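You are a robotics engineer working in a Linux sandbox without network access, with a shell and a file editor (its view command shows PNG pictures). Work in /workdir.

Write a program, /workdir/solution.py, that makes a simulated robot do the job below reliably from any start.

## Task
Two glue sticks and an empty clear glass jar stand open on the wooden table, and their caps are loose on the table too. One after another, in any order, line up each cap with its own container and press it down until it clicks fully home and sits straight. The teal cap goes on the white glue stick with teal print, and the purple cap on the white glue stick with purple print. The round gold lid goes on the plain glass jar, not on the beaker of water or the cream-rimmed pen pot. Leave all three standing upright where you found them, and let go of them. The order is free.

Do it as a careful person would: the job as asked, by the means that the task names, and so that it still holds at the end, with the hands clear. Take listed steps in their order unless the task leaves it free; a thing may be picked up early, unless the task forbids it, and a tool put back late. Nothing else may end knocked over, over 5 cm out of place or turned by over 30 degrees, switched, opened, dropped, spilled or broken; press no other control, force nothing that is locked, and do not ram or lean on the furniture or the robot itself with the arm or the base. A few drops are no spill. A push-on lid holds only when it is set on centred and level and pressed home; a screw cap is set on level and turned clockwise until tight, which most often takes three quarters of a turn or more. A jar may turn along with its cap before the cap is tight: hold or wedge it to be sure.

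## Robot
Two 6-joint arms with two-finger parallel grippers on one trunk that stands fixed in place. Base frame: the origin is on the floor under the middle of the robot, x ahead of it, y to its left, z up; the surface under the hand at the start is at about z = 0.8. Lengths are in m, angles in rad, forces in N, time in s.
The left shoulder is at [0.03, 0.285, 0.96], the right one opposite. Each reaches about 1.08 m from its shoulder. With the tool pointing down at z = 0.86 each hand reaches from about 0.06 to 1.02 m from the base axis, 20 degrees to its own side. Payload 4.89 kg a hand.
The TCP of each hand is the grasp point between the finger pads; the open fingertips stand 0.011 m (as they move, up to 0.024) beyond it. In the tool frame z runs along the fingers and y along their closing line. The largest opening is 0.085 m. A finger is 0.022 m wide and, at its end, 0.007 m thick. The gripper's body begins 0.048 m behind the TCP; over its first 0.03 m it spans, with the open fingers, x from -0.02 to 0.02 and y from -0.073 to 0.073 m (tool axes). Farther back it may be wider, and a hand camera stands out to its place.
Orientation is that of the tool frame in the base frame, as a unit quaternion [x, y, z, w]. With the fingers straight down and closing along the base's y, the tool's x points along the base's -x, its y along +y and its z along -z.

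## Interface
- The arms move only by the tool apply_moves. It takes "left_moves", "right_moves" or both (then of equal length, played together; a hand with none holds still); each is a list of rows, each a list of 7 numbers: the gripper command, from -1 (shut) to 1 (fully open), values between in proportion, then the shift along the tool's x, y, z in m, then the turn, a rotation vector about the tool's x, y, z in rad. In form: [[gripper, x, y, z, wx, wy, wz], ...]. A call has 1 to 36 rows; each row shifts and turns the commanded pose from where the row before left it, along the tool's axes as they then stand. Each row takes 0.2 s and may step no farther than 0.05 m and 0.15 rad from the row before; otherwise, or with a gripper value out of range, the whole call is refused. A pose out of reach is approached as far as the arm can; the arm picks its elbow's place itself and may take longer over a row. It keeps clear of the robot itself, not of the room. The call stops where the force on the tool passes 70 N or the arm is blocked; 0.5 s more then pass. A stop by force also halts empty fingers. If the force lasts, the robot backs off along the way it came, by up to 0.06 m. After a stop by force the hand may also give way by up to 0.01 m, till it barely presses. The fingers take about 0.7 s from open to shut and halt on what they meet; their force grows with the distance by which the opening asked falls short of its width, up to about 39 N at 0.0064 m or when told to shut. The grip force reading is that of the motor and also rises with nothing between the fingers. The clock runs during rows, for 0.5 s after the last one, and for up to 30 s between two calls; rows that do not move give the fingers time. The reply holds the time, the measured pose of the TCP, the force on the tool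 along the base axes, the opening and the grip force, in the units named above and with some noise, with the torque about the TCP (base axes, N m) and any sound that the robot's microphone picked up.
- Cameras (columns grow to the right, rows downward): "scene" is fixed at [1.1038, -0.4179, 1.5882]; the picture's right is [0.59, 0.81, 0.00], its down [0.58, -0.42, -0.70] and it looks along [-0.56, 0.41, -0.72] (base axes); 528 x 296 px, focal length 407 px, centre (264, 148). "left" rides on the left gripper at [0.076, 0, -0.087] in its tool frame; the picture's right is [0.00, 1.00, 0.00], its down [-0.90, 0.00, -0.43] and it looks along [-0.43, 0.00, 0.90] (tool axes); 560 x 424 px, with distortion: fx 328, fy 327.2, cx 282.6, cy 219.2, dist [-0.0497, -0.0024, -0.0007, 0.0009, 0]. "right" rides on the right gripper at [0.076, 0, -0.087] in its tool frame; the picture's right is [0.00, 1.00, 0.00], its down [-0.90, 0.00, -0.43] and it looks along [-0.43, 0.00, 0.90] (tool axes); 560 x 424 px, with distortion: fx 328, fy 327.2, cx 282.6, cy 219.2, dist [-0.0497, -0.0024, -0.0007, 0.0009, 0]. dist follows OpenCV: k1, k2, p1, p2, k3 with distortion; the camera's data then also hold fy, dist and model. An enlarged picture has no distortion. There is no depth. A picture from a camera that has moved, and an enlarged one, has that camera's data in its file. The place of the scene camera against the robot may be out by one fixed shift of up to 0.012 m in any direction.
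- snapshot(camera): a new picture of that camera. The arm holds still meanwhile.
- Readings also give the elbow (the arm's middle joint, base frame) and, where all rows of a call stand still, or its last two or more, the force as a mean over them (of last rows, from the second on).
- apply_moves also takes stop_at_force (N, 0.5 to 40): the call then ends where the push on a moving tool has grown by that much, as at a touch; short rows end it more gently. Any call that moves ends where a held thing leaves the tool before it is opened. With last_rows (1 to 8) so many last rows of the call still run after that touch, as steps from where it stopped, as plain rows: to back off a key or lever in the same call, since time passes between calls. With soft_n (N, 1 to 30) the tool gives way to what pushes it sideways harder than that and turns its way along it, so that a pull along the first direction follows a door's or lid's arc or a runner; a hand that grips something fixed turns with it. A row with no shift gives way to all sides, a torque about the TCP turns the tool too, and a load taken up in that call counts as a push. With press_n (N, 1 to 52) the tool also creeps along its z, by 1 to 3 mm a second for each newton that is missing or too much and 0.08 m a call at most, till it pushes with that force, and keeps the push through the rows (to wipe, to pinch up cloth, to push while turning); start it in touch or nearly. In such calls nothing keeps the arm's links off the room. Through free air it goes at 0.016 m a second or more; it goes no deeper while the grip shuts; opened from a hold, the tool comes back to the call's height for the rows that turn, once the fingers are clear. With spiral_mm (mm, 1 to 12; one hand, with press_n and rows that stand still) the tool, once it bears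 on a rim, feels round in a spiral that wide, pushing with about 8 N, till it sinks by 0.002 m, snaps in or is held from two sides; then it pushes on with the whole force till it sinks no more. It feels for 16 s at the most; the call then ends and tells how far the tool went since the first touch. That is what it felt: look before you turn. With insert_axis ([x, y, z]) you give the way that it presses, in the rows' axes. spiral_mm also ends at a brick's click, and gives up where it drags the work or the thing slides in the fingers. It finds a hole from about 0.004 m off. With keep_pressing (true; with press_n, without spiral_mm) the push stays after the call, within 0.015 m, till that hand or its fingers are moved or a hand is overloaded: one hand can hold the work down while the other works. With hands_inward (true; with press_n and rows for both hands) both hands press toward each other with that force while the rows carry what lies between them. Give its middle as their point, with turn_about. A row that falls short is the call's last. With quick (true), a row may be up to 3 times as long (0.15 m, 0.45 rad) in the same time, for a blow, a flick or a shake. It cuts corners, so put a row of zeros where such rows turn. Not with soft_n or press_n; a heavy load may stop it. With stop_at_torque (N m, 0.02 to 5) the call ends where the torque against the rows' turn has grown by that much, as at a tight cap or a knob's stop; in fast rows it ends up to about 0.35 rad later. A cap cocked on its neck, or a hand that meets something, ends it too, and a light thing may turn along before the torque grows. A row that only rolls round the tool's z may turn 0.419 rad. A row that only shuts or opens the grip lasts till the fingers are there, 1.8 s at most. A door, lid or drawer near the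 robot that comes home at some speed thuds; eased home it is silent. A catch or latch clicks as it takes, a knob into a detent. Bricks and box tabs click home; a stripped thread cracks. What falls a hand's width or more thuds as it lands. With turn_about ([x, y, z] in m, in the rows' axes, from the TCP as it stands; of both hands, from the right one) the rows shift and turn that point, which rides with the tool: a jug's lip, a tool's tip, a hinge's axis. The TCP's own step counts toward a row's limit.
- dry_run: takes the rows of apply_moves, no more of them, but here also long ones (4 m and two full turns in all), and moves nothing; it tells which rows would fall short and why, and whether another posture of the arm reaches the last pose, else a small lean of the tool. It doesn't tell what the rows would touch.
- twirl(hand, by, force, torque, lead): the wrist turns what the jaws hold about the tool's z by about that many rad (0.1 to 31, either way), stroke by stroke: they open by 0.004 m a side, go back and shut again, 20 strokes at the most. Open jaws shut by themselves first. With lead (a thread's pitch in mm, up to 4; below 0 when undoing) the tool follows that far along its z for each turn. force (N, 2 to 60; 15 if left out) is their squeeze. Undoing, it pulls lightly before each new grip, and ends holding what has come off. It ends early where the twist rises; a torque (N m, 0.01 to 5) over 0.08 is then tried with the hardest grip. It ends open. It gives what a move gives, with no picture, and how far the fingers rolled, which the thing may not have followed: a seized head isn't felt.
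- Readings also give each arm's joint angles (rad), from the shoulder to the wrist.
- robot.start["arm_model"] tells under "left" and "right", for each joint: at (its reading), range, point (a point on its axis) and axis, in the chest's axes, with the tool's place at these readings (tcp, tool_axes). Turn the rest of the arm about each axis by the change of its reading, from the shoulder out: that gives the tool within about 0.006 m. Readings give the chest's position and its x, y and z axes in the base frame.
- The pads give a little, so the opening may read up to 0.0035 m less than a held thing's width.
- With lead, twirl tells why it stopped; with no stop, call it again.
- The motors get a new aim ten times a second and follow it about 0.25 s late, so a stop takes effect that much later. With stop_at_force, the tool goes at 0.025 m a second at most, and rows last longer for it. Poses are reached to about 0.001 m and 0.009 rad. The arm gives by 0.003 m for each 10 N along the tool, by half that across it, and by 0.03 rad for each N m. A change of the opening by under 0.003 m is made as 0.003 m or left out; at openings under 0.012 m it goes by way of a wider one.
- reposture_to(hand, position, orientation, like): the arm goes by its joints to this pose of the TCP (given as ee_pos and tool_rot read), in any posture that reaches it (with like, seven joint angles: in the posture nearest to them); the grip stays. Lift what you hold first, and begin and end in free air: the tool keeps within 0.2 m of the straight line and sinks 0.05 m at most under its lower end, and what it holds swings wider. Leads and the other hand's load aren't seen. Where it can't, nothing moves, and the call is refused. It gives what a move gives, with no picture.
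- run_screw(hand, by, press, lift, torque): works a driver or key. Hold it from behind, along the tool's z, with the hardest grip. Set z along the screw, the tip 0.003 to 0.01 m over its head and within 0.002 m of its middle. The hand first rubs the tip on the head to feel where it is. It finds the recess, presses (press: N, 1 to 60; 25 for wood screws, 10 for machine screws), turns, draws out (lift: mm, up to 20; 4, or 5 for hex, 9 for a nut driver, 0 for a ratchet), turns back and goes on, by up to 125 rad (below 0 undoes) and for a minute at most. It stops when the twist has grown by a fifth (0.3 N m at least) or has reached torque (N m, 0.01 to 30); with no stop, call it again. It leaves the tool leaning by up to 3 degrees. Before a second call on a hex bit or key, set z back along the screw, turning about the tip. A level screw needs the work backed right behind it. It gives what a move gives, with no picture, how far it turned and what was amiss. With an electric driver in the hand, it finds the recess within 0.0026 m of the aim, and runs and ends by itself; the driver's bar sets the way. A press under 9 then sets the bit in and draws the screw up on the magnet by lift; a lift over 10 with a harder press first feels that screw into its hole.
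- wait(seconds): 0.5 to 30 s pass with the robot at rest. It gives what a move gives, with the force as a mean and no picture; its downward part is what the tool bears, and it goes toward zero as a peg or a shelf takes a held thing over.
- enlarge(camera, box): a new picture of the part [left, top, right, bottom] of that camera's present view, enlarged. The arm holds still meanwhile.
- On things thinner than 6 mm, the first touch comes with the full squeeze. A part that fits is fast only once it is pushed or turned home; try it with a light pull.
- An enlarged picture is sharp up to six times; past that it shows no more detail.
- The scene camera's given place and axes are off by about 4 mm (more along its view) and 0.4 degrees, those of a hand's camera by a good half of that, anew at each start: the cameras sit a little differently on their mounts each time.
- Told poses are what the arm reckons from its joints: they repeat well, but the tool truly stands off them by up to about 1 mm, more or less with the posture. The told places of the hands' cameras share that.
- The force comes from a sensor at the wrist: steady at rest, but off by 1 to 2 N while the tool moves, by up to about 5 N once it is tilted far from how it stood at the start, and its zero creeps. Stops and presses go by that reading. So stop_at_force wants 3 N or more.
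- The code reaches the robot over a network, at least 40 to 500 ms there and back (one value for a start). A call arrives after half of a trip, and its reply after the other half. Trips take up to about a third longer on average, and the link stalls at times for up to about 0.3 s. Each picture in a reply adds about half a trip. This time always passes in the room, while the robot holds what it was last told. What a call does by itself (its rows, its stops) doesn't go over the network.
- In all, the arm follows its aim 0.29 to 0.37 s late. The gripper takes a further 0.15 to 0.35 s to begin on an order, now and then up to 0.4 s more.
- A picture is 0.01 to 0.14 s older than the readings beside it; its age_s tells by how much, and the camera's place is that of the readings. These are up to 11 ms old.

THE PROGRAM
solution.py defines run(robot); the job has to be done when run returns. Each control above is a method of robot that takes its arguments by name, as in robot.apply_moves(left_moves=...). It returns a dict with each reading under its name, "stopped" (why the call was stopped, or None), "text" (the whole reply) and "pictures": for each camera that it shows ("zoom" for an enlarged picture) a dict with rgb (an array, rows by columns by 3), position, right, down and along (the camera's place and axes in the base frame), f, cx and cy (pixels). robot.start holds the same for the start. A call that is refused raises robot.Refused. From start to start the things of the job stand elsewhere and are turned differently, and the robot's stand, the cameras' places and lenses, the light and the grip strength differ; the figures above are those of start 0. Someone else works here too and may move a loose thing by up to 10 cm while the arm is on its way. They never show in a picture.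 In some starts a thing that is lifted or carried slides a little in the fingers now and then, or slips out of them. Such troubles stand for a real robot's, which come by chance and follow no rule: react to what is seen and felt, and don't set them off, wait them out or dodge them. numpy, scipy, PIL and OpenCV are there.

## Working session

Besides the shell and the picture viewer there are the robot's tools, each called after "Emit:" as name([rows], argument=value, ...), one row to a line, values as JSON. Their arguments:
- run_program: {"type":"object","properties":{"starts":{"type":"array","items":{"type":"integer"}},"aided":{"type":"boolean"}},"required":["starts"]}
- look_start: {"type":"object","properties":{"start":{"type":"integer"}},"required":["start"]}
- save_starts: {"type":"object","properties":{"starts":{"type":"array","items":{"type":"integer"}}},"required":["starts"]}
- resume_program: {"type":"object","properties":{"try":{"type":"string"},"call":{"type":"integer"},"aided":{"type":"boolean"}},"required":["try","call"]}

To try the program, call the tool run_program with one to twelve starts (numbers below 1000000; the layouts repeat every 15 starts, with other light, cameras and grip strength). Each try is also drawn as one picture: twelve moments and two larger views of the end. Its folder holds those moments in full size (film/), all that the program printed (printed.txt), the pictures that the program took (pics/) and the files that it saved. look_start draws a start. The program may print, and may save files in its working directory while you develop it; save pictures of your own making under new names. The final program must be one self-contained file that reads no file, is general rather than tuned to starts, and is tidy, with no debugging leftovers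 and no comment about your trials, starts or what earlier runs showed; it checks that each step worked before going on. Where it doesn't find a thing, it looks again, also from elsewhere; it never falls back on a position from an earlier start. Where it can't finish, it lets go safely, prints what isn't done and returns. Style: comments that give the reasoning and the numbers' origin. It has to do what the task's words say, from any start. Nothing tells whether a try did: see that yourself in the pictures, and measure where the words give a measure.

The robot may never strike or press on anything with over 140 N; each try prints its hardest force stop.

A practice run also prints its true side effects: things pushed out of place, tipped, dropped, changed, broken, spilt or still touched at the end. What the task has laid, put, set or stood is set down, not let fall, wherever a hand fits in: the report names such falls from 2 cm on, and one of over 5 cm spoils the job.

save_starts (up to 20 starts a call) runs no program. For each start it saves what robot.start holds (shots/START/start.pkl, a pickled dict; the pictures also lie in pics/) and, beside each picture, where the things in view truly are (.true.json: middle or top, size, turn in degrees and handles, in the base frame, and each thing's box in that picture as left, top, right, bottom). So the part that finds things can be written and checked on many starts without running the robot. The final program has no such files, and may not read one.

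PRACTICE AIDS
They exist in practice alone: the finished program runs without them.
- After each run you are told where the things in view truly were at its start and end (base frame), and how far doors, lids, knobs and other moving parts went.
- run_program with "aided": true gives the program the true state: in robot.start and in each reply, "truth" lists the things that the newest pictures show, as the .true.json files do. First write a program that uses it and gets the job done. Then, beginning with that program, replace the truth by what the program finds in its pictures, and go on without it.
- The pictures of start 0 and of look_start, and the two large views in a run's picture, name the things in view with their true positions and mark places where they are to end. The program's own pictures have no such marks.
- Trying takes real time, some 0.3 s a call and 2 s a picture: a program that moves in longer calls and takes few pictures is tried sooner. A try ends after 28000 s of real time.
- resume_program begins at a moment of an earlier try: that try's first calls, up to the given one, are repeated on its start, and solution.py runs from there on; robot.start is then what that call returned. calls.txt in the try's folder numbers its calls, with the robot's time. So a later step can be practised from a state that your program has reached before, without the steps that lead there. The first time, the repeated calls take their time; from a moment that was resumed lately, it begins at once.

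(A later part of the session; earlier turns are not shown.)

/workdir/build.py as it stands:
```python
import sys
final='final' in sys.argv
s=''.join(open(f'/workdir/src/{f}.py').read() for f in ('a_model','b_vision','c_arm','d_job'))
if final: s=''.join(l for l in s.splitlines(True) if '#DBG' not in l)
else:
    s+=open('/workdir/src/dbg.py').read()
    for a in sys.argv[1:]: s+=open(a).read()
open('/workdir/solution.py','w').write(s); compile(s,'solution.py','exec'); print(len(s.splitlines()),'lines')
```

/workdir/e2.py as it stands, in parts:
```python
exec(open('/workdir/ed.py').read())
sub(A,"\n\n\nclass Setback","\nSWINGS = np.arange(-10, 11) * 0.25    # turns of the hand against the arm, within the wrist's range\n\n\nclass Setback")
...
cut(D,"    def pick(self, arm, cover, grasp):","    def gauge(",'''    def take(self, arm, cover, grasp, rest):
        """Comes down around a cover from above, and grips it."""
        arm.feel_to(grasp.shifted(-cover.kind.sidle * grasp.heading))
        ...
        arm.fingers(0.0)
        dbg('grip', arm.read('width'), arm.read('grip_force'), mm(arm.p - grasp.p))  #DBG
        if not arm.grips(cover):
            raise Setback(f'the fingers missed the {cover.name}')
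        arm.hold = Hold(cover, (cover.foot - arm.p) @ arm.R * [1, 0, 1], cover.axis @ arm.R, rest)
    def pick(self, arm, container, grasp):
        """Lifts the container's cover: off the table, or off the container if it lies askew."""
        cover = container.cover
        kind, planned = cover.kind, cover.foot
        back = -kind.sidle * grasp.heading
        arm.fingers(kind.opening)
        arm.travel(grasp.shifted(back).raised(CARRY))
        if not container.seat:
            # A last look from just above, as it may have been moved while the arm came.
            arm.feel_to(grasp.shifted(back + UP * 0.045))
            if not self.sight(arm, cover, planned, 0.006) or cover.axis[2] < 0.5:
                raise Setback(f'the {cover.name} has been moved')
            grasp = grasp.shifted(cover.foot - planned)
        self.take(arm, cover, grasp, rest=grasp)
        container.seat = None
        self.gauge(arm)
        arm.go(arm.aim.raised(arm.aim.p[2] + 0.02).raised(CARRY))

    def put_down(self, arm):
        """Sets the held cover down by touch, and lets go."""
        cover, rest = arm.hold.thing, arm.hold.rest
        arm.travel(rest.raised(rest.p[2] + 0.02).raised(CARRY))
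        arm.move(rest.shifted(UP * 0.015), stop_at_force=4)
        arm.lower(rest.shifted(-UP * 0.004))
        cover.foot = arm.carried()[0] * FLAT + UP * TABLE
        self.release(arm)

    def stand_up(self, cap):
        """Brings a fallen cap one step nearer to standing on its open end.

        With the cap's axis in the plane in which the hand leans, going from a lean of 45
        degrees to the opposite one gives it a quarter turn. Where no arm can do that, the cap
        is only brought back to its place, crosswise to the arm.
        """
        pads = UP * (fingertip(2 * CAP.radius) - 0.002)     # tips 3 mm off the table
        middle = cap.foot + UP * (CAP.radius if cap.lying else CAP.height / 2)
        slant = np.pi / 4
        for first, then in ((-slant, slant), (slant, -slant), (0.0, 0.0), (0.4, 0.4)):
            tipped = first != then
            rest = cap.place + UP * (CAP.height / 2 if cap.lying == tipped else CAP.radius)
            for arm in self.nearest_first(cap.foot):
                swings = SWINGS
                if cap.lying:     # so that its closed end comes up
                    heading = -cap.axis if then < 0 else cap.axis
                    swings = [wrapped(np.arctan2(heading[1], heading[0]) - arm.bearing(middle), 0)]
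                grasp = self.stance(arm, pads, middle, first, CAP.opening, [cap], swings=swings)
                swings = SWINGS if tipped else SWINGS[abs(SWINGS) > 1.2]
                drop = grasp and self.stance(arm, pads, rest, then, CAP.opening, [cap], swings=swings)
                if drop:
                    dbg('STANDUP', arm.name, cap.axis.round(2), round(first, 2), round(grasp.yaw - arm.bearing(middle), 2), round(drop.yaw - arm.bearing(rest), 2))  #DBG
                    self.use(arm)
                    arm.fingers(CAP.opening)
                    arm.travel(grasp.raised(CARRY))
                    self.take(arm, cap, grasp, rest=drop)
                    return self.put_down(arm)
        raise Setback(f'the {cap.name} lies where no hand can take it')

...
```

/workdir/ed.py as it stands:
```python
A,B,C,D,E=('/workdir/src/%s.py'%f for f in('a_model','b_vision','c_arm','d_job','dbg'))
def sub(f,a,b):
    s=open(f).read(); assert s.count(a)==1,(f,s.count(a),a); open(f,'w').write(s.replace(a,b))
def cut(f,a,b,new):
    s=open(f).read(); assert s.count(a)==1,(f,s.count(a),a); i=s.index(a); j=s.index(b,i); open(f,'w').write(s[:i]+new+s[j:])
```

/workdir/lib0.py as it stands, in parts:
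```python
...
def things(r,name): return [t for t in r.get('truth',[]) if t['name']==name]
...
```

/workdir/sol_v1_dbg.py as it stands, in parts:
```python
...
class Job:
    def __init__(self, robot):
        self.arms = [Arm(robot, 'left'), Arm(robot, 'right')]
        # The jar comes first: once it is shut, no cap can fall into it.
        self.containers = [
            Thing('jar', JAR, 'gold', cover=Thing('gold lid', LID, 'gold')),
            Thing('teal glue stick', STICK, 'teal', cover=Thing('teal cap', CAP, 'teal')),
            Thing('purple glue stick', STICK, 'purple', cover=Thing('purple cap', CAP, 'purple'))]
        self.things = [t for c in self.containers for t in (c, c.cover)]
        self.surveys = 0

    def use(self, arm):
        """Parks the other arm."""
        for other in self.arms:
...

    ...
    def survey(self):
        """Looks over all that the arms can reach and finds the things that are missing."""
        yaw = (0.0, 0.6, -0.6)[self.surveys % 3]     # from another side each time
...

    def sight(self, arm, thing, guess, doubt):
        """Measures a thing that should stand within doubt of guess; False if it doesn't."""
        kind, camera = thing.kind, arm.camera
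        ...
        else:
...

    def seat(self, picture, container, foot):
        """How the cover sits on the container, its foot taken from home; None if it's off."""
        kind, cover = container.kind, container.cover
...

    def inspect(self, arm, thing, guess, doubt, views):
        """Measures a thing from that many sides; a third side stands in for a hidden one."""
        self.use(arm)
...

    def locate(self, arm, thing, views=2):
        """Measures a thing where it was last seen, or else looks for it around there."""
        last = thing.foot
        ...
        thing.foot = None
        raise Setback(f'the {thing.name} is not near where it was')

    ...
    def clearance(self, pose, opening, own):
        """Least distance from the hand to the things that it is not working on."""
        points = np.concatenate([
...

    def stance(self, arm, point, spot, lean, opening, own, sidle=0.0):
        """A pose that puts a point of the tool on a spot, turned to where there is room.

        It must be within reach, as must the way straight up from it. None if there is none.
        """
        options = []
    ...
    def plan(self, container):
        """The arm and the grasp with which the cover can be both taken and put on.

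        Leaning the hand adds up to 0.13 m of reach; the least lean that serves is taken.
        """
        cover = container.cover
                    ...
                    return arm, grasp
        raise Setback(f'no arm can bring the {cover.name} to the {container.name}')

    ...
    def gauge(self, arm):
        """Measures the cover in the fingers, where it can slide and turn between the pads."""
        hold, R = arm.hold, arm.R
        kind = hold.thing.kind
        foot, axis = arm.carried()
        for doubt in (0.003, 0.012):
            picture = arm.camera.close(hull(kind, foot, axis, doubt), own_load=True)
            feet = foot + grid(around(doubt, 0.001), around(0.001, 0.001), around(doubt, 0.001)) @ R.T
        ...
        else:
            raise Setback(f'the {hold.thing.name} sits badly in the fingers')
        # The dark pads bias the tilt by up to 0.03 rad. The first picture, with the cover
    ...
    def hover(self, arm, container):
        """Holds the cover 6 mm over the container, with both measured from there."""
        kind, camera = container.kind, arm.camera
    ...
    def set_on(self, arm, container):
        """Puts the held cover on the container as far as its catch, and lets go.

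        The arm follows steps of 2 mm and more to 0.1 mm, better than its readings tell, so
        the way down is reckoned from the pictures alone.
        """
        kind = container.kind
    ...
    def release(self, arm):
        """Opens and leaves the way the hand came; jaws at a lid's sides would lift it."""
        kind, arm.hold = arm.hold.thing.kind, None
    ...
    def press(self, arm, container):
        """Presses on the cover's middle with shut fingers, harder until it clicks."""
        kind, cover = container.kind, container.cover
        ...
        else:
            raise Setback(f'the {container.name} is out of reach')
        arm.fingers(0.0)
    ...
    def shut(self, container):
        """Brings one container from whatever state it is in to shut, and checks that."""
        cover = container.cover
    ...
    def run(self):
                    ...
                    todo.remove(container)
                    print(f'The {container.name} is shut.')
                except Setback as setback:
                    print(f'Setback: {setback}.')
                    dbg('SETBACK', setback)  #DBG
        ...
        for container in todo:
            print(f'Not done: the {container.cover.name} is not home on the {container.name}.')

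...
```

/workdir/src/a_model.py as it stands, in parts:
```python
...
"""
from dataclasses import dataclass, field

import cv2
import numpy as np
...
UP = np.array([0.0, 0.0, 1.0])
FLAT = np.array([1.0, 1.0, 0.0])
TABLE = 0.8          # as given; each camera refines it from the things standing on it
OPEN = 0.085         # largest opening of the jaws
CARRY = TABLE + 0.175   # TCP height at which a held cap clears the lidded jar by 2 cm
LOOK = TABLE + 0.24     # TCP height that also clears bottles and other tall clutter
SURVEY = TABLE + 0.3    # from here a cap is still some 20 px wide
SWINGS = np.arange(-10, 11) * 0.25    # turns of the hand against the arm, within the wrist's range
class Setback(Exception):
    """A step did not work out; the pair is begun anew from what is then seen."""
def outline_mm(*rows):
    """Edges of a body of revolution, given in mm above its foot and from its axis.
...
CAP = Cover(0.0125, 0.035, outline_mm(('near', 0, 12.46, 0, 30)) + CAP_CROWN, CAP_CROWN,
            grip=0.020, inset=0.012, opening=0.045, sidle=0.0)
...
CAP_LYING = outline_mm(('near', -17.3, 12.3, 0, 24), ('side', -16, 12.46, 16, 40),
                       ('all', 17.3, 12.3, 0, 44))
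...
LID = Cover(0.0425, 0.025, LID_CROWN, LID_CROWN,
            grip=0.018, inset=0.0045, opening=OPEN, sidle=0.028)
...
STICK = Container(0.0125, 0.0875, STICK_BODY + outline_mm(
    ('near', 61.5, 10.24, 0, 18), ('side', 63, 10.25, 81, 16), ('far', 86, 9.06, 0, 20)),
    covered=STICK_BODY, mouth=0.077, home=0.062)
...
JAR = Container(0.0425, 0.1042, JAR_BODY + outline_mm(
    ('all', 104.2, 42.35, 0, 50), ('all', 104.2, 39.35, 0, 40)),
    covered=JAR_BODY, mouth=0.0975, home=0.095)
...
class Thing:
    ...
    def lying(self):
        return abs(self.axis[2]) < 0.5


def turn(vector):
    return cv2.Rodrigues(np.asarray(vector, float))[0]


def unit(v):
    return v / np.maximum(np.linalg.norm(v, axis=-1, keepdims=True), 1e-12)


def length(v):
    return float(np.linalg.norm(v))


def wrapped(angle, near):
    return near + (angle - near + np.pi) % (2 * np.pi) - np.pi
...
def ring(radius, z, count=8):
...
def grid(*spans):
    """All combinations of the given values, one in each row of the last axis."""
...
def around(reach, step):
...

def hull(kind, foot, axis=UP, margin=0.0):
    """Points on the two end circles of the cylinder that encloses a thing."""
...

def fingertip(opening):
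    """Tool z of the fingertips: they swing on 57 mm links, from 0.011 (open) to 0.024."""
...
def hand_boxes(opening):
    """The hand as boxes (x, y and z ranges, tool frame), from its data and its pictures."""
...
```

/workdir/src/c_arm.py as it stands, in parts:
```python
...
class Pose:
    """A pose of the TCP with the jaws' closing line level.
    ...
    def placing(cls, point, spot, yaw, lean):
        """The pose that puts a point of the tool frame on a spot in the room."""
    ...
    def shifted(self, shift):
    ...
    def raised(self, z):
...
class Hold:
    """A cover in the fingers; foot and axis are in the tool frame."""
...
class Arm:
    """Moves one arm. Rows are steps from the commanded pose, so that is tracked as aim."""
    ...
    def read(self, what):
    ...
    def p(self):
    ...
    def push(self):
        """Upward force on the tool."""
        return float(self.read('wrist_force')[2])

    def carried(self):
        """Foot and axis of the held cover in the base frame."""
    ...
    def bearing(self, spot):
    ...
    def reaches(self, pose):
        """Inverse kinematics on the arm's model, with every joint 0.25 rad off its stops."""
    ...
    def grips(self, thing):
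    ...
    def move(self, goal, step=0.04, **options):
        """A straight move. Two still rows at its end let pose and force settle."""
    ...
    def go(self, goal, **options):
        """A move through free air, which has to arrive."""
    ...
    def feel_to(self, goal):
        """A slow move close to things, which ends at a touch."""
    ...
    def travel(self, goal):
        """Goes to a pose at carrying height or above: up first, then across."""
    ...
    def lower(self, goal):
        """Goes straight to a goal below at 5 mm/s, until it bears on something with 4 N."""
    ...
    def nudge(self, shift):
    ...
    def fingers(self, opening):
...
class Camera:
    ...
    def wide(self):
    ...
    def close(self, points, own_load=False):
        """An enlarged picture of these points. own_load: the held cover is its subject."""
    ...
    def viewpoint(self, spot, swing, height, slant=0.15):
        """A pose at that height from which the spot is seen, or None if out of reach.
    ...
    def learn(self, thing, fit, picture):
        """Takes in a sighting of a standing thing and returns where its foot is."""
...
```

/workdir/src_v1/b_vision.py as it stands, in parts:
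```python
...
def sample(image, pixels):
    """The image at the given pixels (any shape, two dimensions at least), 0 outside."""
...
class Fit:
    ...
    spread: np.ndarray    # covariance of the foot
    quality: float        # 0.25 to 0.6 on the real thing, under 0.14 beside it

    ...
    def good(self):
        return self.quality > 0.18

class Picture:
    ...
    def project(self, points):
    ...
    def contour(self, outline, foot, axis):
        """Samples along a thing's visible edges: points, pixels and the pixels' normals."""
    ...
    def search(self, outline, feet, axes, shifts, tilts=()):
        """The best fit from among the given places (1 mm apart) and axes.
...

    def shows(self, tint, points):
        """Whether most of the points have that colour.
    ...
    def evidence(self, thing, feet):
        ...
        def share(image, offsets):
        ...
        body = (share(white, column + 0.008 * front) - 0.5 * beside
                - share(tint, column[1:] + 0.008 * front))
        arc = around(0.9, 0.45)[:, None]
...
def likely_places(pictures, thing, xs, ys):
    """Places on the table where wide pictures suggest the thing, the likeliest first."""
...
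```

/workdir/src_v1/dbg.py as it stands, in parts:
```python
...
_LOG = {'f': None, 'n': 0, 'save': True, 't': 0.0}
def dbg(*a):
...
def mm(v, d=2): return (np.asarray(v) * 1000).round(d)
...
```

```bash
cd /workdir && cat > e3.py <<'EOF'
exec(open('/workdir/ed.py').read())
sub(A,"from dataclasses import dataclass, field\n","from contextlib import suppress\nfrom dataclasses import dataclass, field\n")
sub(A,'''        return abs(self.axis[2]) < 0.5
''','''        return abs(self.axis[2]) < 0.5

    @property
    def upright(self):
        return self.axis[2] > 0.5

    @property
    def capped(self):
        """Whether its cover is on it centred and level, so that it can be pressed home.

        A lid that hangs on one side of the rim is 4 mm high and 0.12 rad off level.
        """
        return bool(self.seat and length(self.seat.foot * FLAT) < 0.002
                    and length(self.seat.axis * FLAT) < 0.05
                    and self.kind.home + self.seat.foot[2] < self.kind.mouth + 0.002)
''')
cut(A,"def hull(kind","def fingertip",'''def hoop(middle, axis, radius, count):
    return middle + ring(radius, 0, count)[:, :2] @ np.linalg.svd(axis[None])[2][1:]


def hull(kind, foot, axis=UP, margin=0.0):
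    """Points on the two end circles of the cylinder that encloses a thing."""
    circle = hoop(foot, axis, kind.radius + margin, 16)
    return np.r_[circle, circle + kind.height * axis]


''')
sub(B,"# 0.25 to 0.6 on the real thing, under 0.14 beside it","# 0.35 to 0.6 on the real thing, 0.2 at most on anything else")
sub(B,"self.quality > 0.18","self.quality > 0.25")
sub(B,"    def shows(self, tint, points):",'''    def cap(self, feet, shifts):
        """The fit to a cap that may stand on either end or lie on its side.

        None if it lies so that neither end shows.
        """
        fit = self.search(CAP.outline, feet, [UP], shifts)
        end = fit.foot + UP * CAP.height
        toward = unit((self.eye - end) * FLAT)
        axes = [turn(UP * angle) @ toward for angle in around(1.5, 0.17)]
        lying = self.search(CAP_LYING, feet[::2, ::2] + UP * CAP.radius, axes, shifts, [0.1 * UP])
        if lying.quality > fit.quality:
            fit, end = lying, lying.foot + lying.axis * CAP.height / 2
            fit.foot = fit.foot - UP * CAP.radius
        # A closed end is evenly bright. At an open one the wall, from a radius of 10.8 mm on,
        # is a third or more brighter than the hollow.
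        wall, within = (sample(self.log, self.project(hoop(end, fit.axis, r, 32))[None])[0].mean(1)
                        for r in (0.0114, 0.0092))
        dbg('   cap end', round(np.median(abs(wall - within)), 2), 'face', round(unit(self.eye - end) @ fit.axis, 2), 'lying', round(lying.quality, 2))  #DBG
        if unit(self.eye - end) @ fit.axis < 0.15:
            return None
        if np.median(abs(wall - within)) > 0.15:
            fit.axis = -fit.axis
        return fit

    def shows(self, tint, points):''')
sub(B,"- share(tint, column[1:] + 0.008 * front))","- share(tint, column[1:3] + 0.008 * front))")
EOF
python3 e3.py && cat > src/d_job.py <<'EOF'


# ----------------------------------------------------------------------------- the job

class Job:
    def __init__(self, robot):
        self.robot = robot
        self.arms = [Arm(robot, 'left'), Arm(robot, 'right')]
        # The jar comes first: once it is shut, no cap can fall into it.
        self.containers = [
            Thing('jar', JAR, 'gold', cover=Thing('gold lid', LID, 'gold')),
            Thing('teal glue stick', STICK, 'teal', cover=Thing('teal cap', CAP, 'teal')),
            Thing('purple glue stick', STICK, 'purple', cover=Thing('purple cap', CAP, 'purple'))]
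        self.things = [t for c in self.containers for t in (c, c.cover)]
        self.surveys = 0

    def use(self, arm):
        """Parks the other arm."""
        for other in self.arms:
            if other is not arm:
                other.travel(other.parked)

    def nearest_first(self, *spots):
        return sorted(self.arms, key=lambda arm: max(length((s - arm.base) * FLAT) for s in spots))

    # Finding things

    def survey(self):
        """Looks over all that the arms can reach and finds the things that are missing."""
        yaw = (0.0, 0.6, -0.6)[self.surveys % 3]     # from another side each time
        self.surveys += 1
        pictures = []
        for arm, ys in zip(self.arms, ((-0.04, 0.2), (-0.28,))):
            self.use(arm)
            for x, y in grid((0.35, 0.55, 0.75), ys).reshape(-1, 2):
                poses = (Pose([x, y, SURVEY], yaw, lean) for lean in (0.0, 0.2))
                pose = next(filter(arm.reaches, poses), None)
                if pose:
                    arm.travel(pose)
                    pictures.append(arm.camera.wide())
        xs, ys = np.arange(0.2, 1.1, 0.004), np.arange(-0.65, 0.55, 0.004)
        for thing in self.things:
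            if thing.foot is None:
                for foot in likely_places(pictures, thing, xs, ys):
                    if self.inspect(self.nearest_first(foot)[0], thing, foot, 0.018, 1):
                        break

    def sight(self, arm, thing, guess, doubt):
        """Measures a thing that should stand within doubt of guess; False if it doesn't."""
        kind, camera, cover = thing.kind, arm.camera, thing.cover
        guess = guess * FLAT + UP * camera.table
        room = hull(kind, guess, margin=doubt)
        if cover:
            room = np.r_[room, hull(cover.kind, guess + UP * kind.height)]
        picture = camera.close(room)
        feet = guess + grid(around(doubt, 0.001), around(doubt, 0.001), [0])
        slack = 0.004 * np.eye(3)
        if kind is CAP:
            fit = picture.cap(feet, slack)
        else:
            fit = picture.search(kind.covered if cover else kind.outline, feet, [UP], slack)
        if fit: dbg(' sight', arm.name, thing.name, _LOG['n'], round(fit.quality, 2), mm(fit.foot), fit.axis.round(2))  #DBG
        if not fit or not fit.good or abs(fit.foot[2] - camera.table) > 0.01:
            return False
        if kind is STICK:     # told apart by the ring at the shoulder
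            marks = picture.contour(outline_mm(('near', 60.3, 11.2, 0, 20)), fit.foot, UP)[0][4:-4]
        else:
            marks = fit.foot + ring(0.5 * kind.radius, 0.6 * kind.height)
        if kind is not JAR and not picture.shows(thing.tint, marks):
            return False
        if cover:
            thing.seat = None if arm.hold else self.seat(picture, thing, fit.foot)
            if not thing.seat:
                fit = picture.fit(kind.outline, fit.foot, UP, slack)
        thing.foot, thing.axis = camera.learn(thing, fit, picture), fit.axis
        if thing.place is None:
            thing.place = thing.foot
        if thing.seat:
            cover.foot, cover.axis = thing.foot + UP * kind.home + thing.seat.foot, thing.seat.axis
        return True

    def seat(self, picture, container, foot):
        """How the cover sits on the container, its foot taken from home; None if it's off."""
        kind, cover = container.kind, container.cover
        if not picture.shows(cover.tint, foot + ring(0.5 * kind.radius, kind.height)):
            return None
        feet = foot + np.outer(np.arange(kind.home - 0.002, kind.height + 0.002, 0.001), UP)
        # A cap is kept upright by the neck inside it; a lid can lie cocked.
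        cockable = cover.kind is LID
        fit = picture.search(cover.kind.crown, feet, [UP, *unit(ring(0.12, 1, 8 * cockable))],
                             0.003 * np.eye(3), 0.05 * np.eye(3)[:2 * cockable])
        # Its distance is less sure than its direction: take it where the line of sight
        # meets the container's axis.
        ray = fit.foot + UP * 0.8 * cover.kind.height - picture.eye
        off = fit.foot - foot - UP * kind.home
        fit.foot = off - ray * (off @ (ray * FLAT)) / (ray @ (ray * FLAT))
        dbg('   seat', _LOG['n'], round(fit.quality, 2), mm(fit.foot), mm(fit.axis[:2], 0), 'raw', mm(off, 1))  #DBG
        return fit if fit.good else None

    def inspect(self, arm, thing, guess, doubt, views):
        """Measures a thing from that many sides; a third side stands in for a hidden one."""
        self.use(arm)
        misses = 0
        for swing in (-0.7, 0.7, 0.0, -0.35, 0.35):
            pose = arm.camera.viewpoint(guess + UP * thing.kind.height / 2, swing, LOOK)
            if pose is None:
                continue
            arm.travel(pose)
            if self.sight(arm, thing, guess, doubt):
                # A lying cap shows its ends from few sides, and needs no great accuracy.
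                guess, doubt, views = thing.foot, 0.012, 0 if thing.lying else views - 1
            else:
                misses += 1
            if views == 0 or misses == 2:
                break
        return views == 0

    def locate(self, arm, thing, views=2):
        """Measures a thing where it was last seen, or else looks for it around there."""
        last = thing.foot * FLAT + UP * TABLE
        if self.inspect(arm, thing, last, 0.012, views):
            return
        dbg('MOVED?', thing.name)  #DBG
        pictures = []
        for swing in (0.8, 0.0, -0.8):
            pose = arm.camera.viewpoint(last, swing, SURVEY, 0.12 if arm.hold else 0.35)
            if pose:
                arm.travel(pose)
                pictures.append(arm.camera.wide())
        xs, ys = (c + around(0.16, 0.004) for c in last[:2])
        for foot in likely_places(pictures, thing, xs, ys):
            if self.inspect(arm, thing, foot, 0.018, views):
                return
        thing.foot = None
        raise Setback(f'the {thing.name} is not near where it was')

    # Choosing poses

    def clearance(self, pose, opening, own):
        """Least distance from the hand to the things that it is not working on."""
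        points = hand_points(opening) @ pose.R.T + pose.p
        least = points[:, 2].min() - TABLE + 0.01     # the table is known better than they are
        for thing in self.things:
            if thing not in own and thing.foot is not None:
                kind = thing.kind
                radius = np.hypot(kind.radius, thing.lying * kind.height / 2)
                beside = np.linalg.norm((points - thing.foot) * FLAT, axis=1) - radius
                above = points[:, 2] - thing.foot[2] - kind.height
                least = min(least, np.maximum(beside, above).min())
        return least

    def stance(self, arm, point, spot, lean, opening, own, sidle=0.0, swings=SWINGS):
        """A pose that puts a point of the tool on a spot, turned to where there is room.

        It must be within reach, as must the way straight up from it. None if there is none.
        """
        options = []
        for swing in swings:
            pose = Pose.placing(point, spot, arm.bearing(spot) + swing, lean)
            room = min(self.clearance(pose.shifted(-s * pose.heading), opening, own)
                       for s in {0.0, sidle})
            if room > 0.005:
                options.append((0.004 * abs(swing) - min(room, 0.025), pose))
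        for _, pose in sorted(options, key=lambda option: option[0]):
            if arm.reaches(pose.raised(CARRY)) and arm.reaches(pose):
                return pose
        return None

    def gripping(self, arm, cover, foot, lean, own):
        kind = cover.kind
        pads = UP * (fingertip(2 * kind.radius) - kind.inset)
        return self.stance(arm, pads, foot + UP * kind.grip, lean, kind.opening, own, kind.sidle)

    def plan(self, container, arms):
        """The arm and the grasp with which the cover can be both taken and put on.

        Leaning the hand adds up to 0.13 m of reach; the least lean that serves is taken.
        """
        cover = container.cover
        seated = container.foot + UP * container.kind.home
        own = [cover, container]
        for lean in np.arange(0, 0.8, 0.12):
            for arm in arms:
                grasp = self.gripping(arm, cover, cover.foot, lean, own if container.seat else [cover])
                if grasp and self.gripping(arm, cover, seated, lean, own):
                    dbg('plan', arm.name, 'lean', round(lean, 2), 'swing', round(grasp.yaw - arm.bearing(cover.foot), 2))  #DBG
                    return arm, grasp
        raise Setback(f'no arm can bring the {cover.name} to the {container.name}')

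    # Handling

    def take(self, arm, cover, grasp, rest):
        """Comes down around a cover from above, and grips it."""
        kind = cover.kind
        try:
            arm.feel_to(grasp.shifted(-kind.sidle * grasp.heading))
            if kind.sidle:
                arm.feel_to(grasp)
            arm.fingers(0.0)
            dbg('grip', arm.read('width'), arm.read('grip_force'), mm(arm.p - grasp.p))  #DBG
            if not arm.grips(cover):
                raise Setback(f'the fingers missed the {cover.name}')
        except Setback:
            self.release(arm, kind)
            raise
        # The pads centre and square it across the jaws.
        foot, axis = np.array([cover.foot - arm.p, cover.axis]) @ arm.R * [1, 0, 1]
        arm.hold = Hold(cover, foot, unit(axis), rest)

    def release(self, arm, kind):
        """Opens and leaves the way the hand came; jaws at a lid's sides would lift it."""
        arm.hold = None
        arm.fingers(kind.opening)
        if kind.sidle:
            arm.move(arm.aim.shifted(-kind.sidle * arm.aim.heading), step=0.004)
        arm.move(arm.aim.shifted(UP * 0.04), step=0.008)
        arm.travel(arm.aim.raised(CARRY))

    def pick(self, arm, container, grasp):
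        """Lifts a cover off the table, or off its container if it lies there askew."""
        cover = container.cover
        kind, planned = cover.kind, cover.foot
        back = -kind.sidle * grasp.heading
        arm.fingers(kind.opening)
        arm.travel(grasp.shifted(back).raised(CARRY))
        if not container.seat:
            # A last look from just above, as it may have been moved while the arm came.
            arm.feel_to(grasp.shifted(back + UP * 0.045))
            if not self.sight(arm, cover, planned, 0.006) or not cover.upright:
                raise Setback(f'the {cover.name} has been moved')
            grasp = grasp.shifted(cover.foot - planned)
        self.take(arm, cover, grasp, rest=grasp)
        if container.seat:
            container.seat, arm.hold.axis_bias = None, np.zeros(3)
        self.gauge(arm)
        arm.go(arm.aim.raised(CARRY))

    def put_down(self, arm):
        """Sets the held cover down by touch, and lets go."""
        cover, rest = arm.hold.thing, arm.hold.rest
        arm.travel(rest.raised(CARRY))
        arm.move(rest.shifted(UP * 0.015), stop_at_force=4)
        arm.lower(rest.shifted(-UP * 0.004))
        foot, axis = arm.carried()
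        cover.foot = (foot + axis * cover.lying * 0) * FLAT + UP * TABLE
        self.release(arm, cover.kind)

    def stand_up(self, cap):
        """Brings a fallen cap one step nearer to standing on its open end.

        With the cap's axis in the plane in which the hand leans, going from a lean of 45
        degrees to the opposite one gives it a quarter turn. Where no arm can do that, the cap
        is only brought back to its place, crosswise to the arm.
        """
        pads = UP * (fingertip(2 * CAP.radius) - 0.002)     # tips 3 mm off the table
        middle = cap.foot + UP * (CAP.radius if cap.lying else CAP.height / 2)
        slant = np.pi / 4
        for first, then in ((-slant, slant), (slant, -slant), (0.0, 0.0), (0.4, 0.4)):
            tipped = first != then
            rest = cap.place + UP * (CAP.height / 2 if cap.lying == tipped else CAP.radius)
            for arm in self.nearest_first(cap.foot):
                swings = SWINGS
                if cap.lying:     # so that its closed end comes up
                    heading = -cap.axis if then < 0 else cap.axis
                    swings = [wrapped(np.arctan2(heading[1], heading[0]) - arm.bearing(middle), 0)]
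                grasp = self.stance(arm, pads, middle, first, CAP.opening, [cap], swings=swings)
                swings = SWINGS if tipped else SWINGS[abs(SWINGS) > 1.2]
                drop = self.stance(arm, pads, rest, then, CAP.opening, [cap], swings=swings)
                if grasp and drop:
                    dbg('STANDUP', arm.name, cap.axis.round(2), round(first, 2), round(grasp.yaw - arm.bearing(middle), 2), round(drop.yaw - arm.bearing(rest), 2))  #DBG
                    self.use(arm)
                    arm.fingers(CAP.opening)
                    arm.travel(grasp.raised(CARRY))
                    self.take(arm, cap, grasp, rest=drop)
                    self.put_down(arm)
                    cap.foot = cap.place
                    return self.locate(arm, cap)
        raise Setback(f'the {cap.name} lies where no hand can take it')

    def gauge(self, arm):
        """Measures the cover in the fingers, where it can slide and turn between the pads."""
        hold, R = arm.hold, arm.R
        kind = hold.thing.kind
        foot, axis = arm.carried()
        for doubt in (0.003, 0.012):
            picture = arm.camera.close(hull(kind, foot, axis, doubt), own_load=True)
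            slides = around(doubt, 0.001)
            feet = foot + grid(slides, around(0.001, 0.001), slides) @ R.T
            axes = [turn(R[:, 1] * angle) @ axis for angle in around(30 * doubt, 0.09)]
            fit = picture.search(kind.outline, feet, axes, 0.003 * np.eye(3), [0.1 * R[:, 1]])
            dbg(' gauge', _LOG['n'], round(fit.quality, 2), 'tilt', mm(fit.axis @ R - hold.axis + (0 if hold.axis_bias is None else hold.axis_bias), 0), arm.read('width'))  #DBG
            if fit.quality > 0.33:
                break
        if not fit.good:
            raise Setback(f'the {hold.thing.name} sits badly in the fingers')
        # The dark pads bias the tilt by up to 0.03 rad. The first picture, with the cover
        # still upright on the table, tells by how much; 0.025 rad of change is no noise.
        if hold.axis_bias is None:
            hold.axis_bias = hold.axis - fit.axis @ R
        if length(fit.axis @ R + hold.axis_bias - hold.axis) > 0.025:
            hold.axis = unit(fit.axis @ R + hold.axis_bias)
        axis = R @ hold.axis
        foot = fit.foot + (fit.axis - axis) * kind.height / 2
        foot = (picture.fit(kind.outline, foot, axis, 0.003 * np.eye(3)).foot - arm.p) @ R
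        dbg('    slid', mm(foot - hold.foot), 'foot', mm(foot), 'z', mm((arm.p + R @ foot)[2] - arm.camera.table))  #DBG
        hold.foot = foot

    def hover(self, arm, container):
        """Holds the cover 6 mm over the container, with both measured from there."""
        kind, camera, hold, cover = container.kind, arm.camera, arm.hold, container.cover
        for _ in range(5):
            pose = self.stance(arm, hold.foot, container.foot + UP * kind.home, hold.lean,
                               cover.kind.opening, [container, cover], cover.kind.sidle)
            if pose is None:
                raise Setback(f'the {cover.name} cannot be put on in this grip')
            if length((pose.p - arm.p) * FLAT) > 0.01 or length(pose.R - arm.R) > 0.1:
                arm.travel(pose.raised(CARRY))
                self.gauge(arm)
            spot = container.foot + UP * (kind.height + 0.009)
            arm.feel_to(Pose.placing(hold.foot, spot, pose.yaw, hold.lean))
            arm.nudge(-UP * 0.003)     # a last short step takes up the joints' slack
            picture = camera.close(hull(kind, container.foot, margin=0.005))
            feet = container.foot + grid(around(0.005, 0.001), around(0.005, 0.001), [0])
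            fit = picture.search(kind.covered, feet, [UP], np.diag([0.003, 0.003, 0.0004]))
            dbg(' under', _LOG['n'], round(fit.quality, 2), mm(fit.foot - container.foot), 'lean', round(hold.lean, 3))  #DBG
            if not fit.good:
                self.locate(arm, container)
                continue
            container.foot = fit.foot * FLAT + UP * camera.table
            self.gauge(arm)
            if length(arm.carried()[1] - UP) < 0.02:
                return
        raise Setback(f'the {cover.name} cannot be lined up')

    def set_on(self, arm, container):
        """Puts the held cover on the container as far as its catch, and lets go.

        The arm follows steps of 2 mm and more to 0.1 mm, better than its readings tell, so
        the way down is reckoned from the pictures alone.
        """
        kind, cover = container.kind, container.cover
        # A cap has some 0.3 mm of play on its neck. A cover that comes to rest on the edge is
        # lifted and measured again; if that doesn't help, it is tried a little aside.
        for offset in [*np.zeros((2, 3)), *ring(0.0005, 0, 5), *ring(0.001, 0, 6)]:
            self.hover(arm, container)
            level = arm.aim.shifted(container.foot + offset - arm.carried()[0])    # foot on foot
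            arm.move(level.shifted(UP * (kind.height + 0.003)))
            arm.lower(level.shifted(UP * (kind.home - 0.003)))
            dbg('  rests', mm(arm.aim.p[2] - level.p[2], 1), mm(offset @ turn([0, 0, level.yaw]), 1), arm.read('wrist_force'))  #DBG
            if arm.aim.p[2] - level.p[2] < kind.mouth:
                cover.foot = container.foot + UP * kind.home
                return self.release(arm, cover.kind)
            arm.move(level.shifted(UP * (kind.height + 0.009)), step=0.004)
        raise Setback(f'the {cover.name} does not go on')

    def press(self, arm, container):
        """Presses on the cover's middle with shut fingers, harder until it clicks."""
        kind, cover = container.kind, container.cover
        top = UP * (kind.home + cover.kind.height)
        for lean in np.arange(0, 0.8, 0.12):
            # A leaning hand touches with the lower edge of its fingertips.
            tip = np.array([0.011 * (lean > 0), 0, fingertip(0.0)])
            pose = self.stance(arm, tip, container.foot + top, lean, 0.0, [container, cover])
            if pose:
                break
        else:
            raise Setback(f'the {container.name} is out of reach')
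        arm.fingers(0.0)
        arm.travel(pose.raised(CARRY))
        if not self.sight(arm, container, container.foot, 0.006) or not container.capped:
            raise Setback(f'the {cover.name} is not ready to be pressed')
        spot = container.foot + top

        def to_go():
            return spot - arm.p - arm.R @ tip

        clear = UP * (max(0.0, container.seat.foot[2]) + 0.005)
        arm.feel_to(Pose.placing(tip, spot + clear, pose.yaw, lean))
        unloaded, clicks, pressed = arm.push, arm.clicks, False
        # The arm gives 0.3 to 0.6 mm per N, so a step of 2.5 mm adds 8 N at most. Catches
        # take up to 45 N; the robot stops by itself at 70 N. Fingertips that get 5 mm below
        # the cover's top have missed it.
        for _ in range(30):
            going = arm.nudge(0.6 * to_go() * FLAT - UP * 0.0025)
            dbg('    press', mm(-to_go()), arm.read('wrist_force'))  #DBG
            pressed = not going or arm.clicks > clicks or arm.push - unloaded > 52
            if pressed or to_go()[2] > 0.005:
                break
        for _ in range(12):     # ease off along the same line, so as not to tip it
            if arm.push - unloaded < 2:
                break
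            arm.nudge(0.6 * to_go() * FLAT + UP * 0.004)
        arm.move(arm.aim.shifted(UP * 0.015), step=0.005)
        arm.travel(arm.aim.raised(CARRY))
        arm.fingers(OPEN)
        if not pressed:
            raise Setback(f'the fingers found no hold on the {cover.name}')

    def review(self, arm, container):
        """Measures a container and its cover anew, wherever that is."""
        self.locate(arm, container)
        if not container.seat:
            self.locate(arm, container.cover)

    def shut(self, container):
        """Brings one container from whatever state it is in to shut, and checks that."""
        cover = container.cover
        if container.foot is None or cover.foot is None:
            self.survey()
        if container.foot is None or cover.foot is None:
            raise Setback(f'the {container.name} or the {cover.name} is not to be seen')
        arm = self.nearest_first(cover.foot, container.foot)[0]
        self.review(arm, container)
        for _ in range(4):
            if not cover.upright:
                self.stand_up(cover)
        if not cover.upright:
            raise Setback(f'the {cover.name} will not stand')
        if not container.capped:
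            best, grasp = self.plan(container, self.nearest_first(cover.foot, container.foot))
            if best is not arm:     # each arm goes by its own camera
                self.review(best, container)
                arm, grasp = self.plan(container, [best])
            self.use(arm)
            self.pick(arm, container, grasp)
            self.set_on(arm, container)
        self.press(arm, container)
        self.locate(arm, container)
        if not container.capped or container.seat.foot[2] > 0.003:
            raise Setback(f'the {cover.name} is not home')

    def let_go(self):
        """Leaves both hands empty, open and above the things."""
        for arm in self.arms:
            if arm.hold:
                self.put_down(arm)
            arm.travel(arm.aim.raised(CARRY))
            arm.fingers(OPEN)

    def run(self):
        todo = list(self.containers)
        # Three goes at each, and then three more at any that is left.
        for container in [c for c in self.containers for _ in range(3)] * 2:
            if container in todo:
                try:
                    self.let_go()
                    self.shut(container)
                    todo.remove(container)
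                    print(f'The {container.name} is shut.')
                except (Setback, self.robot.Refused) as setback:
                    print(f'Setback: {setback}.')
                    dbg('SETBACK', setback)  #DBG
        for _ in range(2):
            with suppress(Setback, self.robot.Refused):
                self.let_go()
        for container in todo:
            print(f'Not done: the {container.cover.name} is not home on the {container.name}.')


def run(robot):
    Job(robot).run()
EOF
cat > e4.py <<'EOF'
exec(open('/workdir/ed.py').read())
sub(D,"""        foot, axis = arm.carried()
        cover.foot = (foot + axis * cover.lying * 0) * FLAT + UP * TABLE
""","")
sub(A,"from dataclasses import dataclass, field\n","from dataclasses import dataclass, field\nfrom functools import lru_cache\n")
s=open(A).read()
s+='''

@lru_cache
def hand_points(opening):
    """Points that fill the hand, and the camera's line of sight to what the hand holds."""
    boxes = [grid(*(np.linspace(a, b, 2 + int((b - a) / 0.015)) for a, b in box)).reshape(-1, 3)
             for box in hand_boxes(opening)]
    sight = [np.linspace([0.076, 0, -0.087], [0.015, y, 0.02], 16) for y in (-0.012, 0, 0.012)]
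    return np.concatenate(boxes + sight)
'''
open(A,'w').write(s)
EOF
python3 e4.py && python3 build.py && sed -n '/def send/,/def take_up/p' src/c_arm.py
```

```text
1217 lines
    def send(self, rows, **options):
        """Plays rows; True if they ran to their end. Notes clicks and a lost cover."""
        grip, before = self.opening / OPEN * 2 - 1, self.p
        rows = [[grip, *map(float, row)] for row in rows]
        self.reading = self.robot.apply_moves(**{f'{self.name}_moves': rows}, **options)
        self.clicks += 'snap' in str(self.reading.get('heard'))
        dbg_reply(self)  #DBG
        if self.reading['stopped']:
            self.take_up_pose()
        if self.hold and not self.grips(self.hold.thing):
            lost, self.hold = self.hold.thing, None
            lost.foot = (before + self.p) / 2 * FLAT + TABLE * UP
            raise Setback(f'the {lost.name} left the fingers')
        return not self.reading['stopped']

    def take_up_pose(self):
```

```bash
cd /workdir && cat > e5.py <<'EOF'
exec(open('/workdir/ed.py').read())
cut(D,"    def review(self, arm, container):","        for _ in range(4):",'''    def need(self, thing):
        if thing.foot is None:
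            self.survey()
        if thing.foot is None:
            raise Setback(f'the {thing.name} is not to be seen')

    def review(self, arm, container):
        """Measures a container and its cover anew, wherever that is."""
        self.locate(arm, container)
        if not container.seat:
            self.need(container.cover)
            self.locate(arm, container.cover)

    def shut(self, container):
        """Brings one container from whatever state it is in to shut, and checks that."""
        cover = container.cover
        self.need(container)
        spots = [thing.foot for thing in (container, cover) if thing.foot is not None]
        arm = self.nearest_first(*spots)[0]
        # The hand needs 0.1 m around it, and a neighbour may have been moved by as much.
        for other in self.containers:
            if other is not container and other.foot is not None:
                if min(length((other.foot - spot) * FLAT) for spot in spots) < 0.2:
                    self.locate(arm, other, views=1)
        self.review(arm, container)
''')
EOF
python3 e5.py && cat > x_mess.py <<'EOF'

def askew(job, container, off):
    arm = job.nearest_first(container.foot, container.cover.foot)[0]
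    job.review(arm, container)
    best, grasp = job.plan(container, job.arms)
    if best is not arm:
        job.review(best, container); arm, grasp = job.plan(container, [best])
    job.pick(arm, container, grasp)
    job.hover(arm, container)
    kind = container.kind
    level = arm.aim.shifted(container.foot + off - arm.carried()[0])
    arm.move(level.shifted(UP * (kind.height + 0.003)))
    arm.lower(level.shifted(UP * (kind.height - 0.001)))
    job.release(arm, container.cover.kind)

def run(robot):
    job = Job(robot)
    job.survey()
    jar, teal, purple = job.containers
    try:
        askew(job, jar, np.array(OFF))
        cap = purple.cover
        job.locate(job.nearest_first(cap.foot)[0], cap)
        cap.axis = -UP; job.stand_up(cap)
        cap.axis = -cap.axis; job.stand_up(cap)
        askew(job, teal, np.array(OFF) * 0.6)
    except Setback as s:
        dbg('MESS SETBACK', s)
    dbg('MESSED')
    job.run()
    if teal.capped:
        arm = job.nearest_first(teal.foot)[0]
        job.locate(arm, teal); job.press(arm, teal); job.locate(arm, teal)
OFF = [0.002, 0.003, 0]
EOF
python3 build.py x_mess.py
```

```text
1261 lines
```

Emit:
run_program(starts=[14], aided=true)

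```text
start 14: the program ran to its end; ended at 1026 s after 517 calls; force stops 0; side effects: none; picture: runs/020_start14/film.png
truly, at the start (base frame, m): glue stick middle [0.541, 0.016, 0.844], turned -31.0 degrees; glue stick middle [0.482, -0.349, 0.844], turned 90.0 degrees; button jar middle [0.675, -0.087, 0.852], turned -127.0 degrees; trigger middle [0.603, -0.613, 0.95], turned to -0.0 degrees (shut 0.0, open 17.0); glue stick cap middle [0.587, -0.021, 0.817], turned -135.0 degrees; wooden clapper middle [0.608, -0.488, 0.821], turned -42.0 degrees; water sprayer middle [0.595, -0.631, 0.897], turned -115.0 degrees; filling cup middle [0.477, -0.527, 0.847], turned 45.0 degrees; silicone iron rest middle [0.728, -0.41, 0.803], turned -45.0 degrees; glue stick cap middle [0.467, -0.141, 0.817], turned -135.0 degrees; lid middle [0.856, 0.163, 0.813], turned -135.0 degrees
truly, at the end (base frame, m): glue stick middle [0.541, 0.016, 0.844], turned -32.0 degrees; glue stick middle [0.481, -0.349, 0.844], turned 90.0 degrees; button jar middle [0.674, -0.079, 0.852], turned -132.0 degrees; spray button middle [0.985, -0.136, 0.943], slid to -0.0 (shut 0.0, open 0.005); steam dial middle [1.001, -0.126, 0.945], turned to 0.0 degrees (shut 0.0, open 120.0); filler flap middle [0.974, -0.143, 0.914], turned to 0.0 degrees (shut 0.0, open 125.0); heat dial middle [1.051, -0.094, 0.885], turned to 0.0 degrees (shut 0.0, open 270.0); grey power button middle [1.111, -0.058, 0.931], slid to -0.0 (shut 0.0, open 0.002); iron middle [1.038, -0.102, 0.88], turned -147.0 degrees; cream muslin middle [1.077, -0.143, 0.817], its own corners [[1.101, 0.034, 0.817], [0.905, -0.171, 0.817], [1.057, -0.315, 0.817], [1.248, -0.117, 0.817]], 100%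 lying open; wool pressing mat middle [1.063, -0.139, 0.81], turned -135.0 degrees; torn freezer paper middle [1.089, -0.125, 0.817], its own corners [[1.105, 0.068, 0.818], [0.853, -0.177, 0.818], [1.063, -0.342, 0.818], [1.331, -0.054, 0.818]], 100% lying open; towel middle [1.073, -0.143, 0.802], its own corners [[1.157, 0.254, 0.802], [0.681, -0.227, 0.802], [0.988, -0.541, 0.802], [1.467, -0.057, 0.802]], 100% lying open; dial middle [1.255, -0.371, 0.848], turned to 0.0 degrees (shut 0.0, open 355.0); kitchen timer middle [1.255, -0.371, 0.817], turned -135.0 degrees; lid middle [0.674, -0.079, 0.907], turned 177.0 degrees
truly, parts that move: trigger turns from 0 (shut) to 17 (open) degrees: -0 at the start, -0 to -0 on the way, -0 at the end; spray button slides from 0 (shut) to 5 (open) mm: -0 at the start, -0 to -0 on the way, -0 at the end; steam dial turns from 0 (shut) to 120 (open) degrees: 0 at the start, 0 to 0 on the way, 0 at the end; filler flap turns from 0 (shut) to 125 (open) degrees: 0 at the start, 0 to 0 on the way, 0 at the end; heat dial turns from 0 (shut) to 270 (open) degrees: 0 at the start, 0 to 0 on the way, 0 at the end; grey power button slides from 0 (shut) to 2 (open) mm: -0 at the start, -0 to -0 on the way, -0 at the end; dial turns from 0 (shut) to 355 (open) degrees: 0 at the start, 0 to 0 on the way, 0 at the end
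Setback: the gold lid left the fingers.
The jar is shut.
Setback: the teal cap is not near where it was.
Setback: the teal cap is not to be seen.
Setback: the teal cap is not to be seen.
The purple glue stick is shut.
Setback: the teal cap is not to be seen.
Setback: the teal cap is not to be seen.
Setback: the teal cap is not to be seen.
Not done: the teal cap is not home on the teal glue stick.
```

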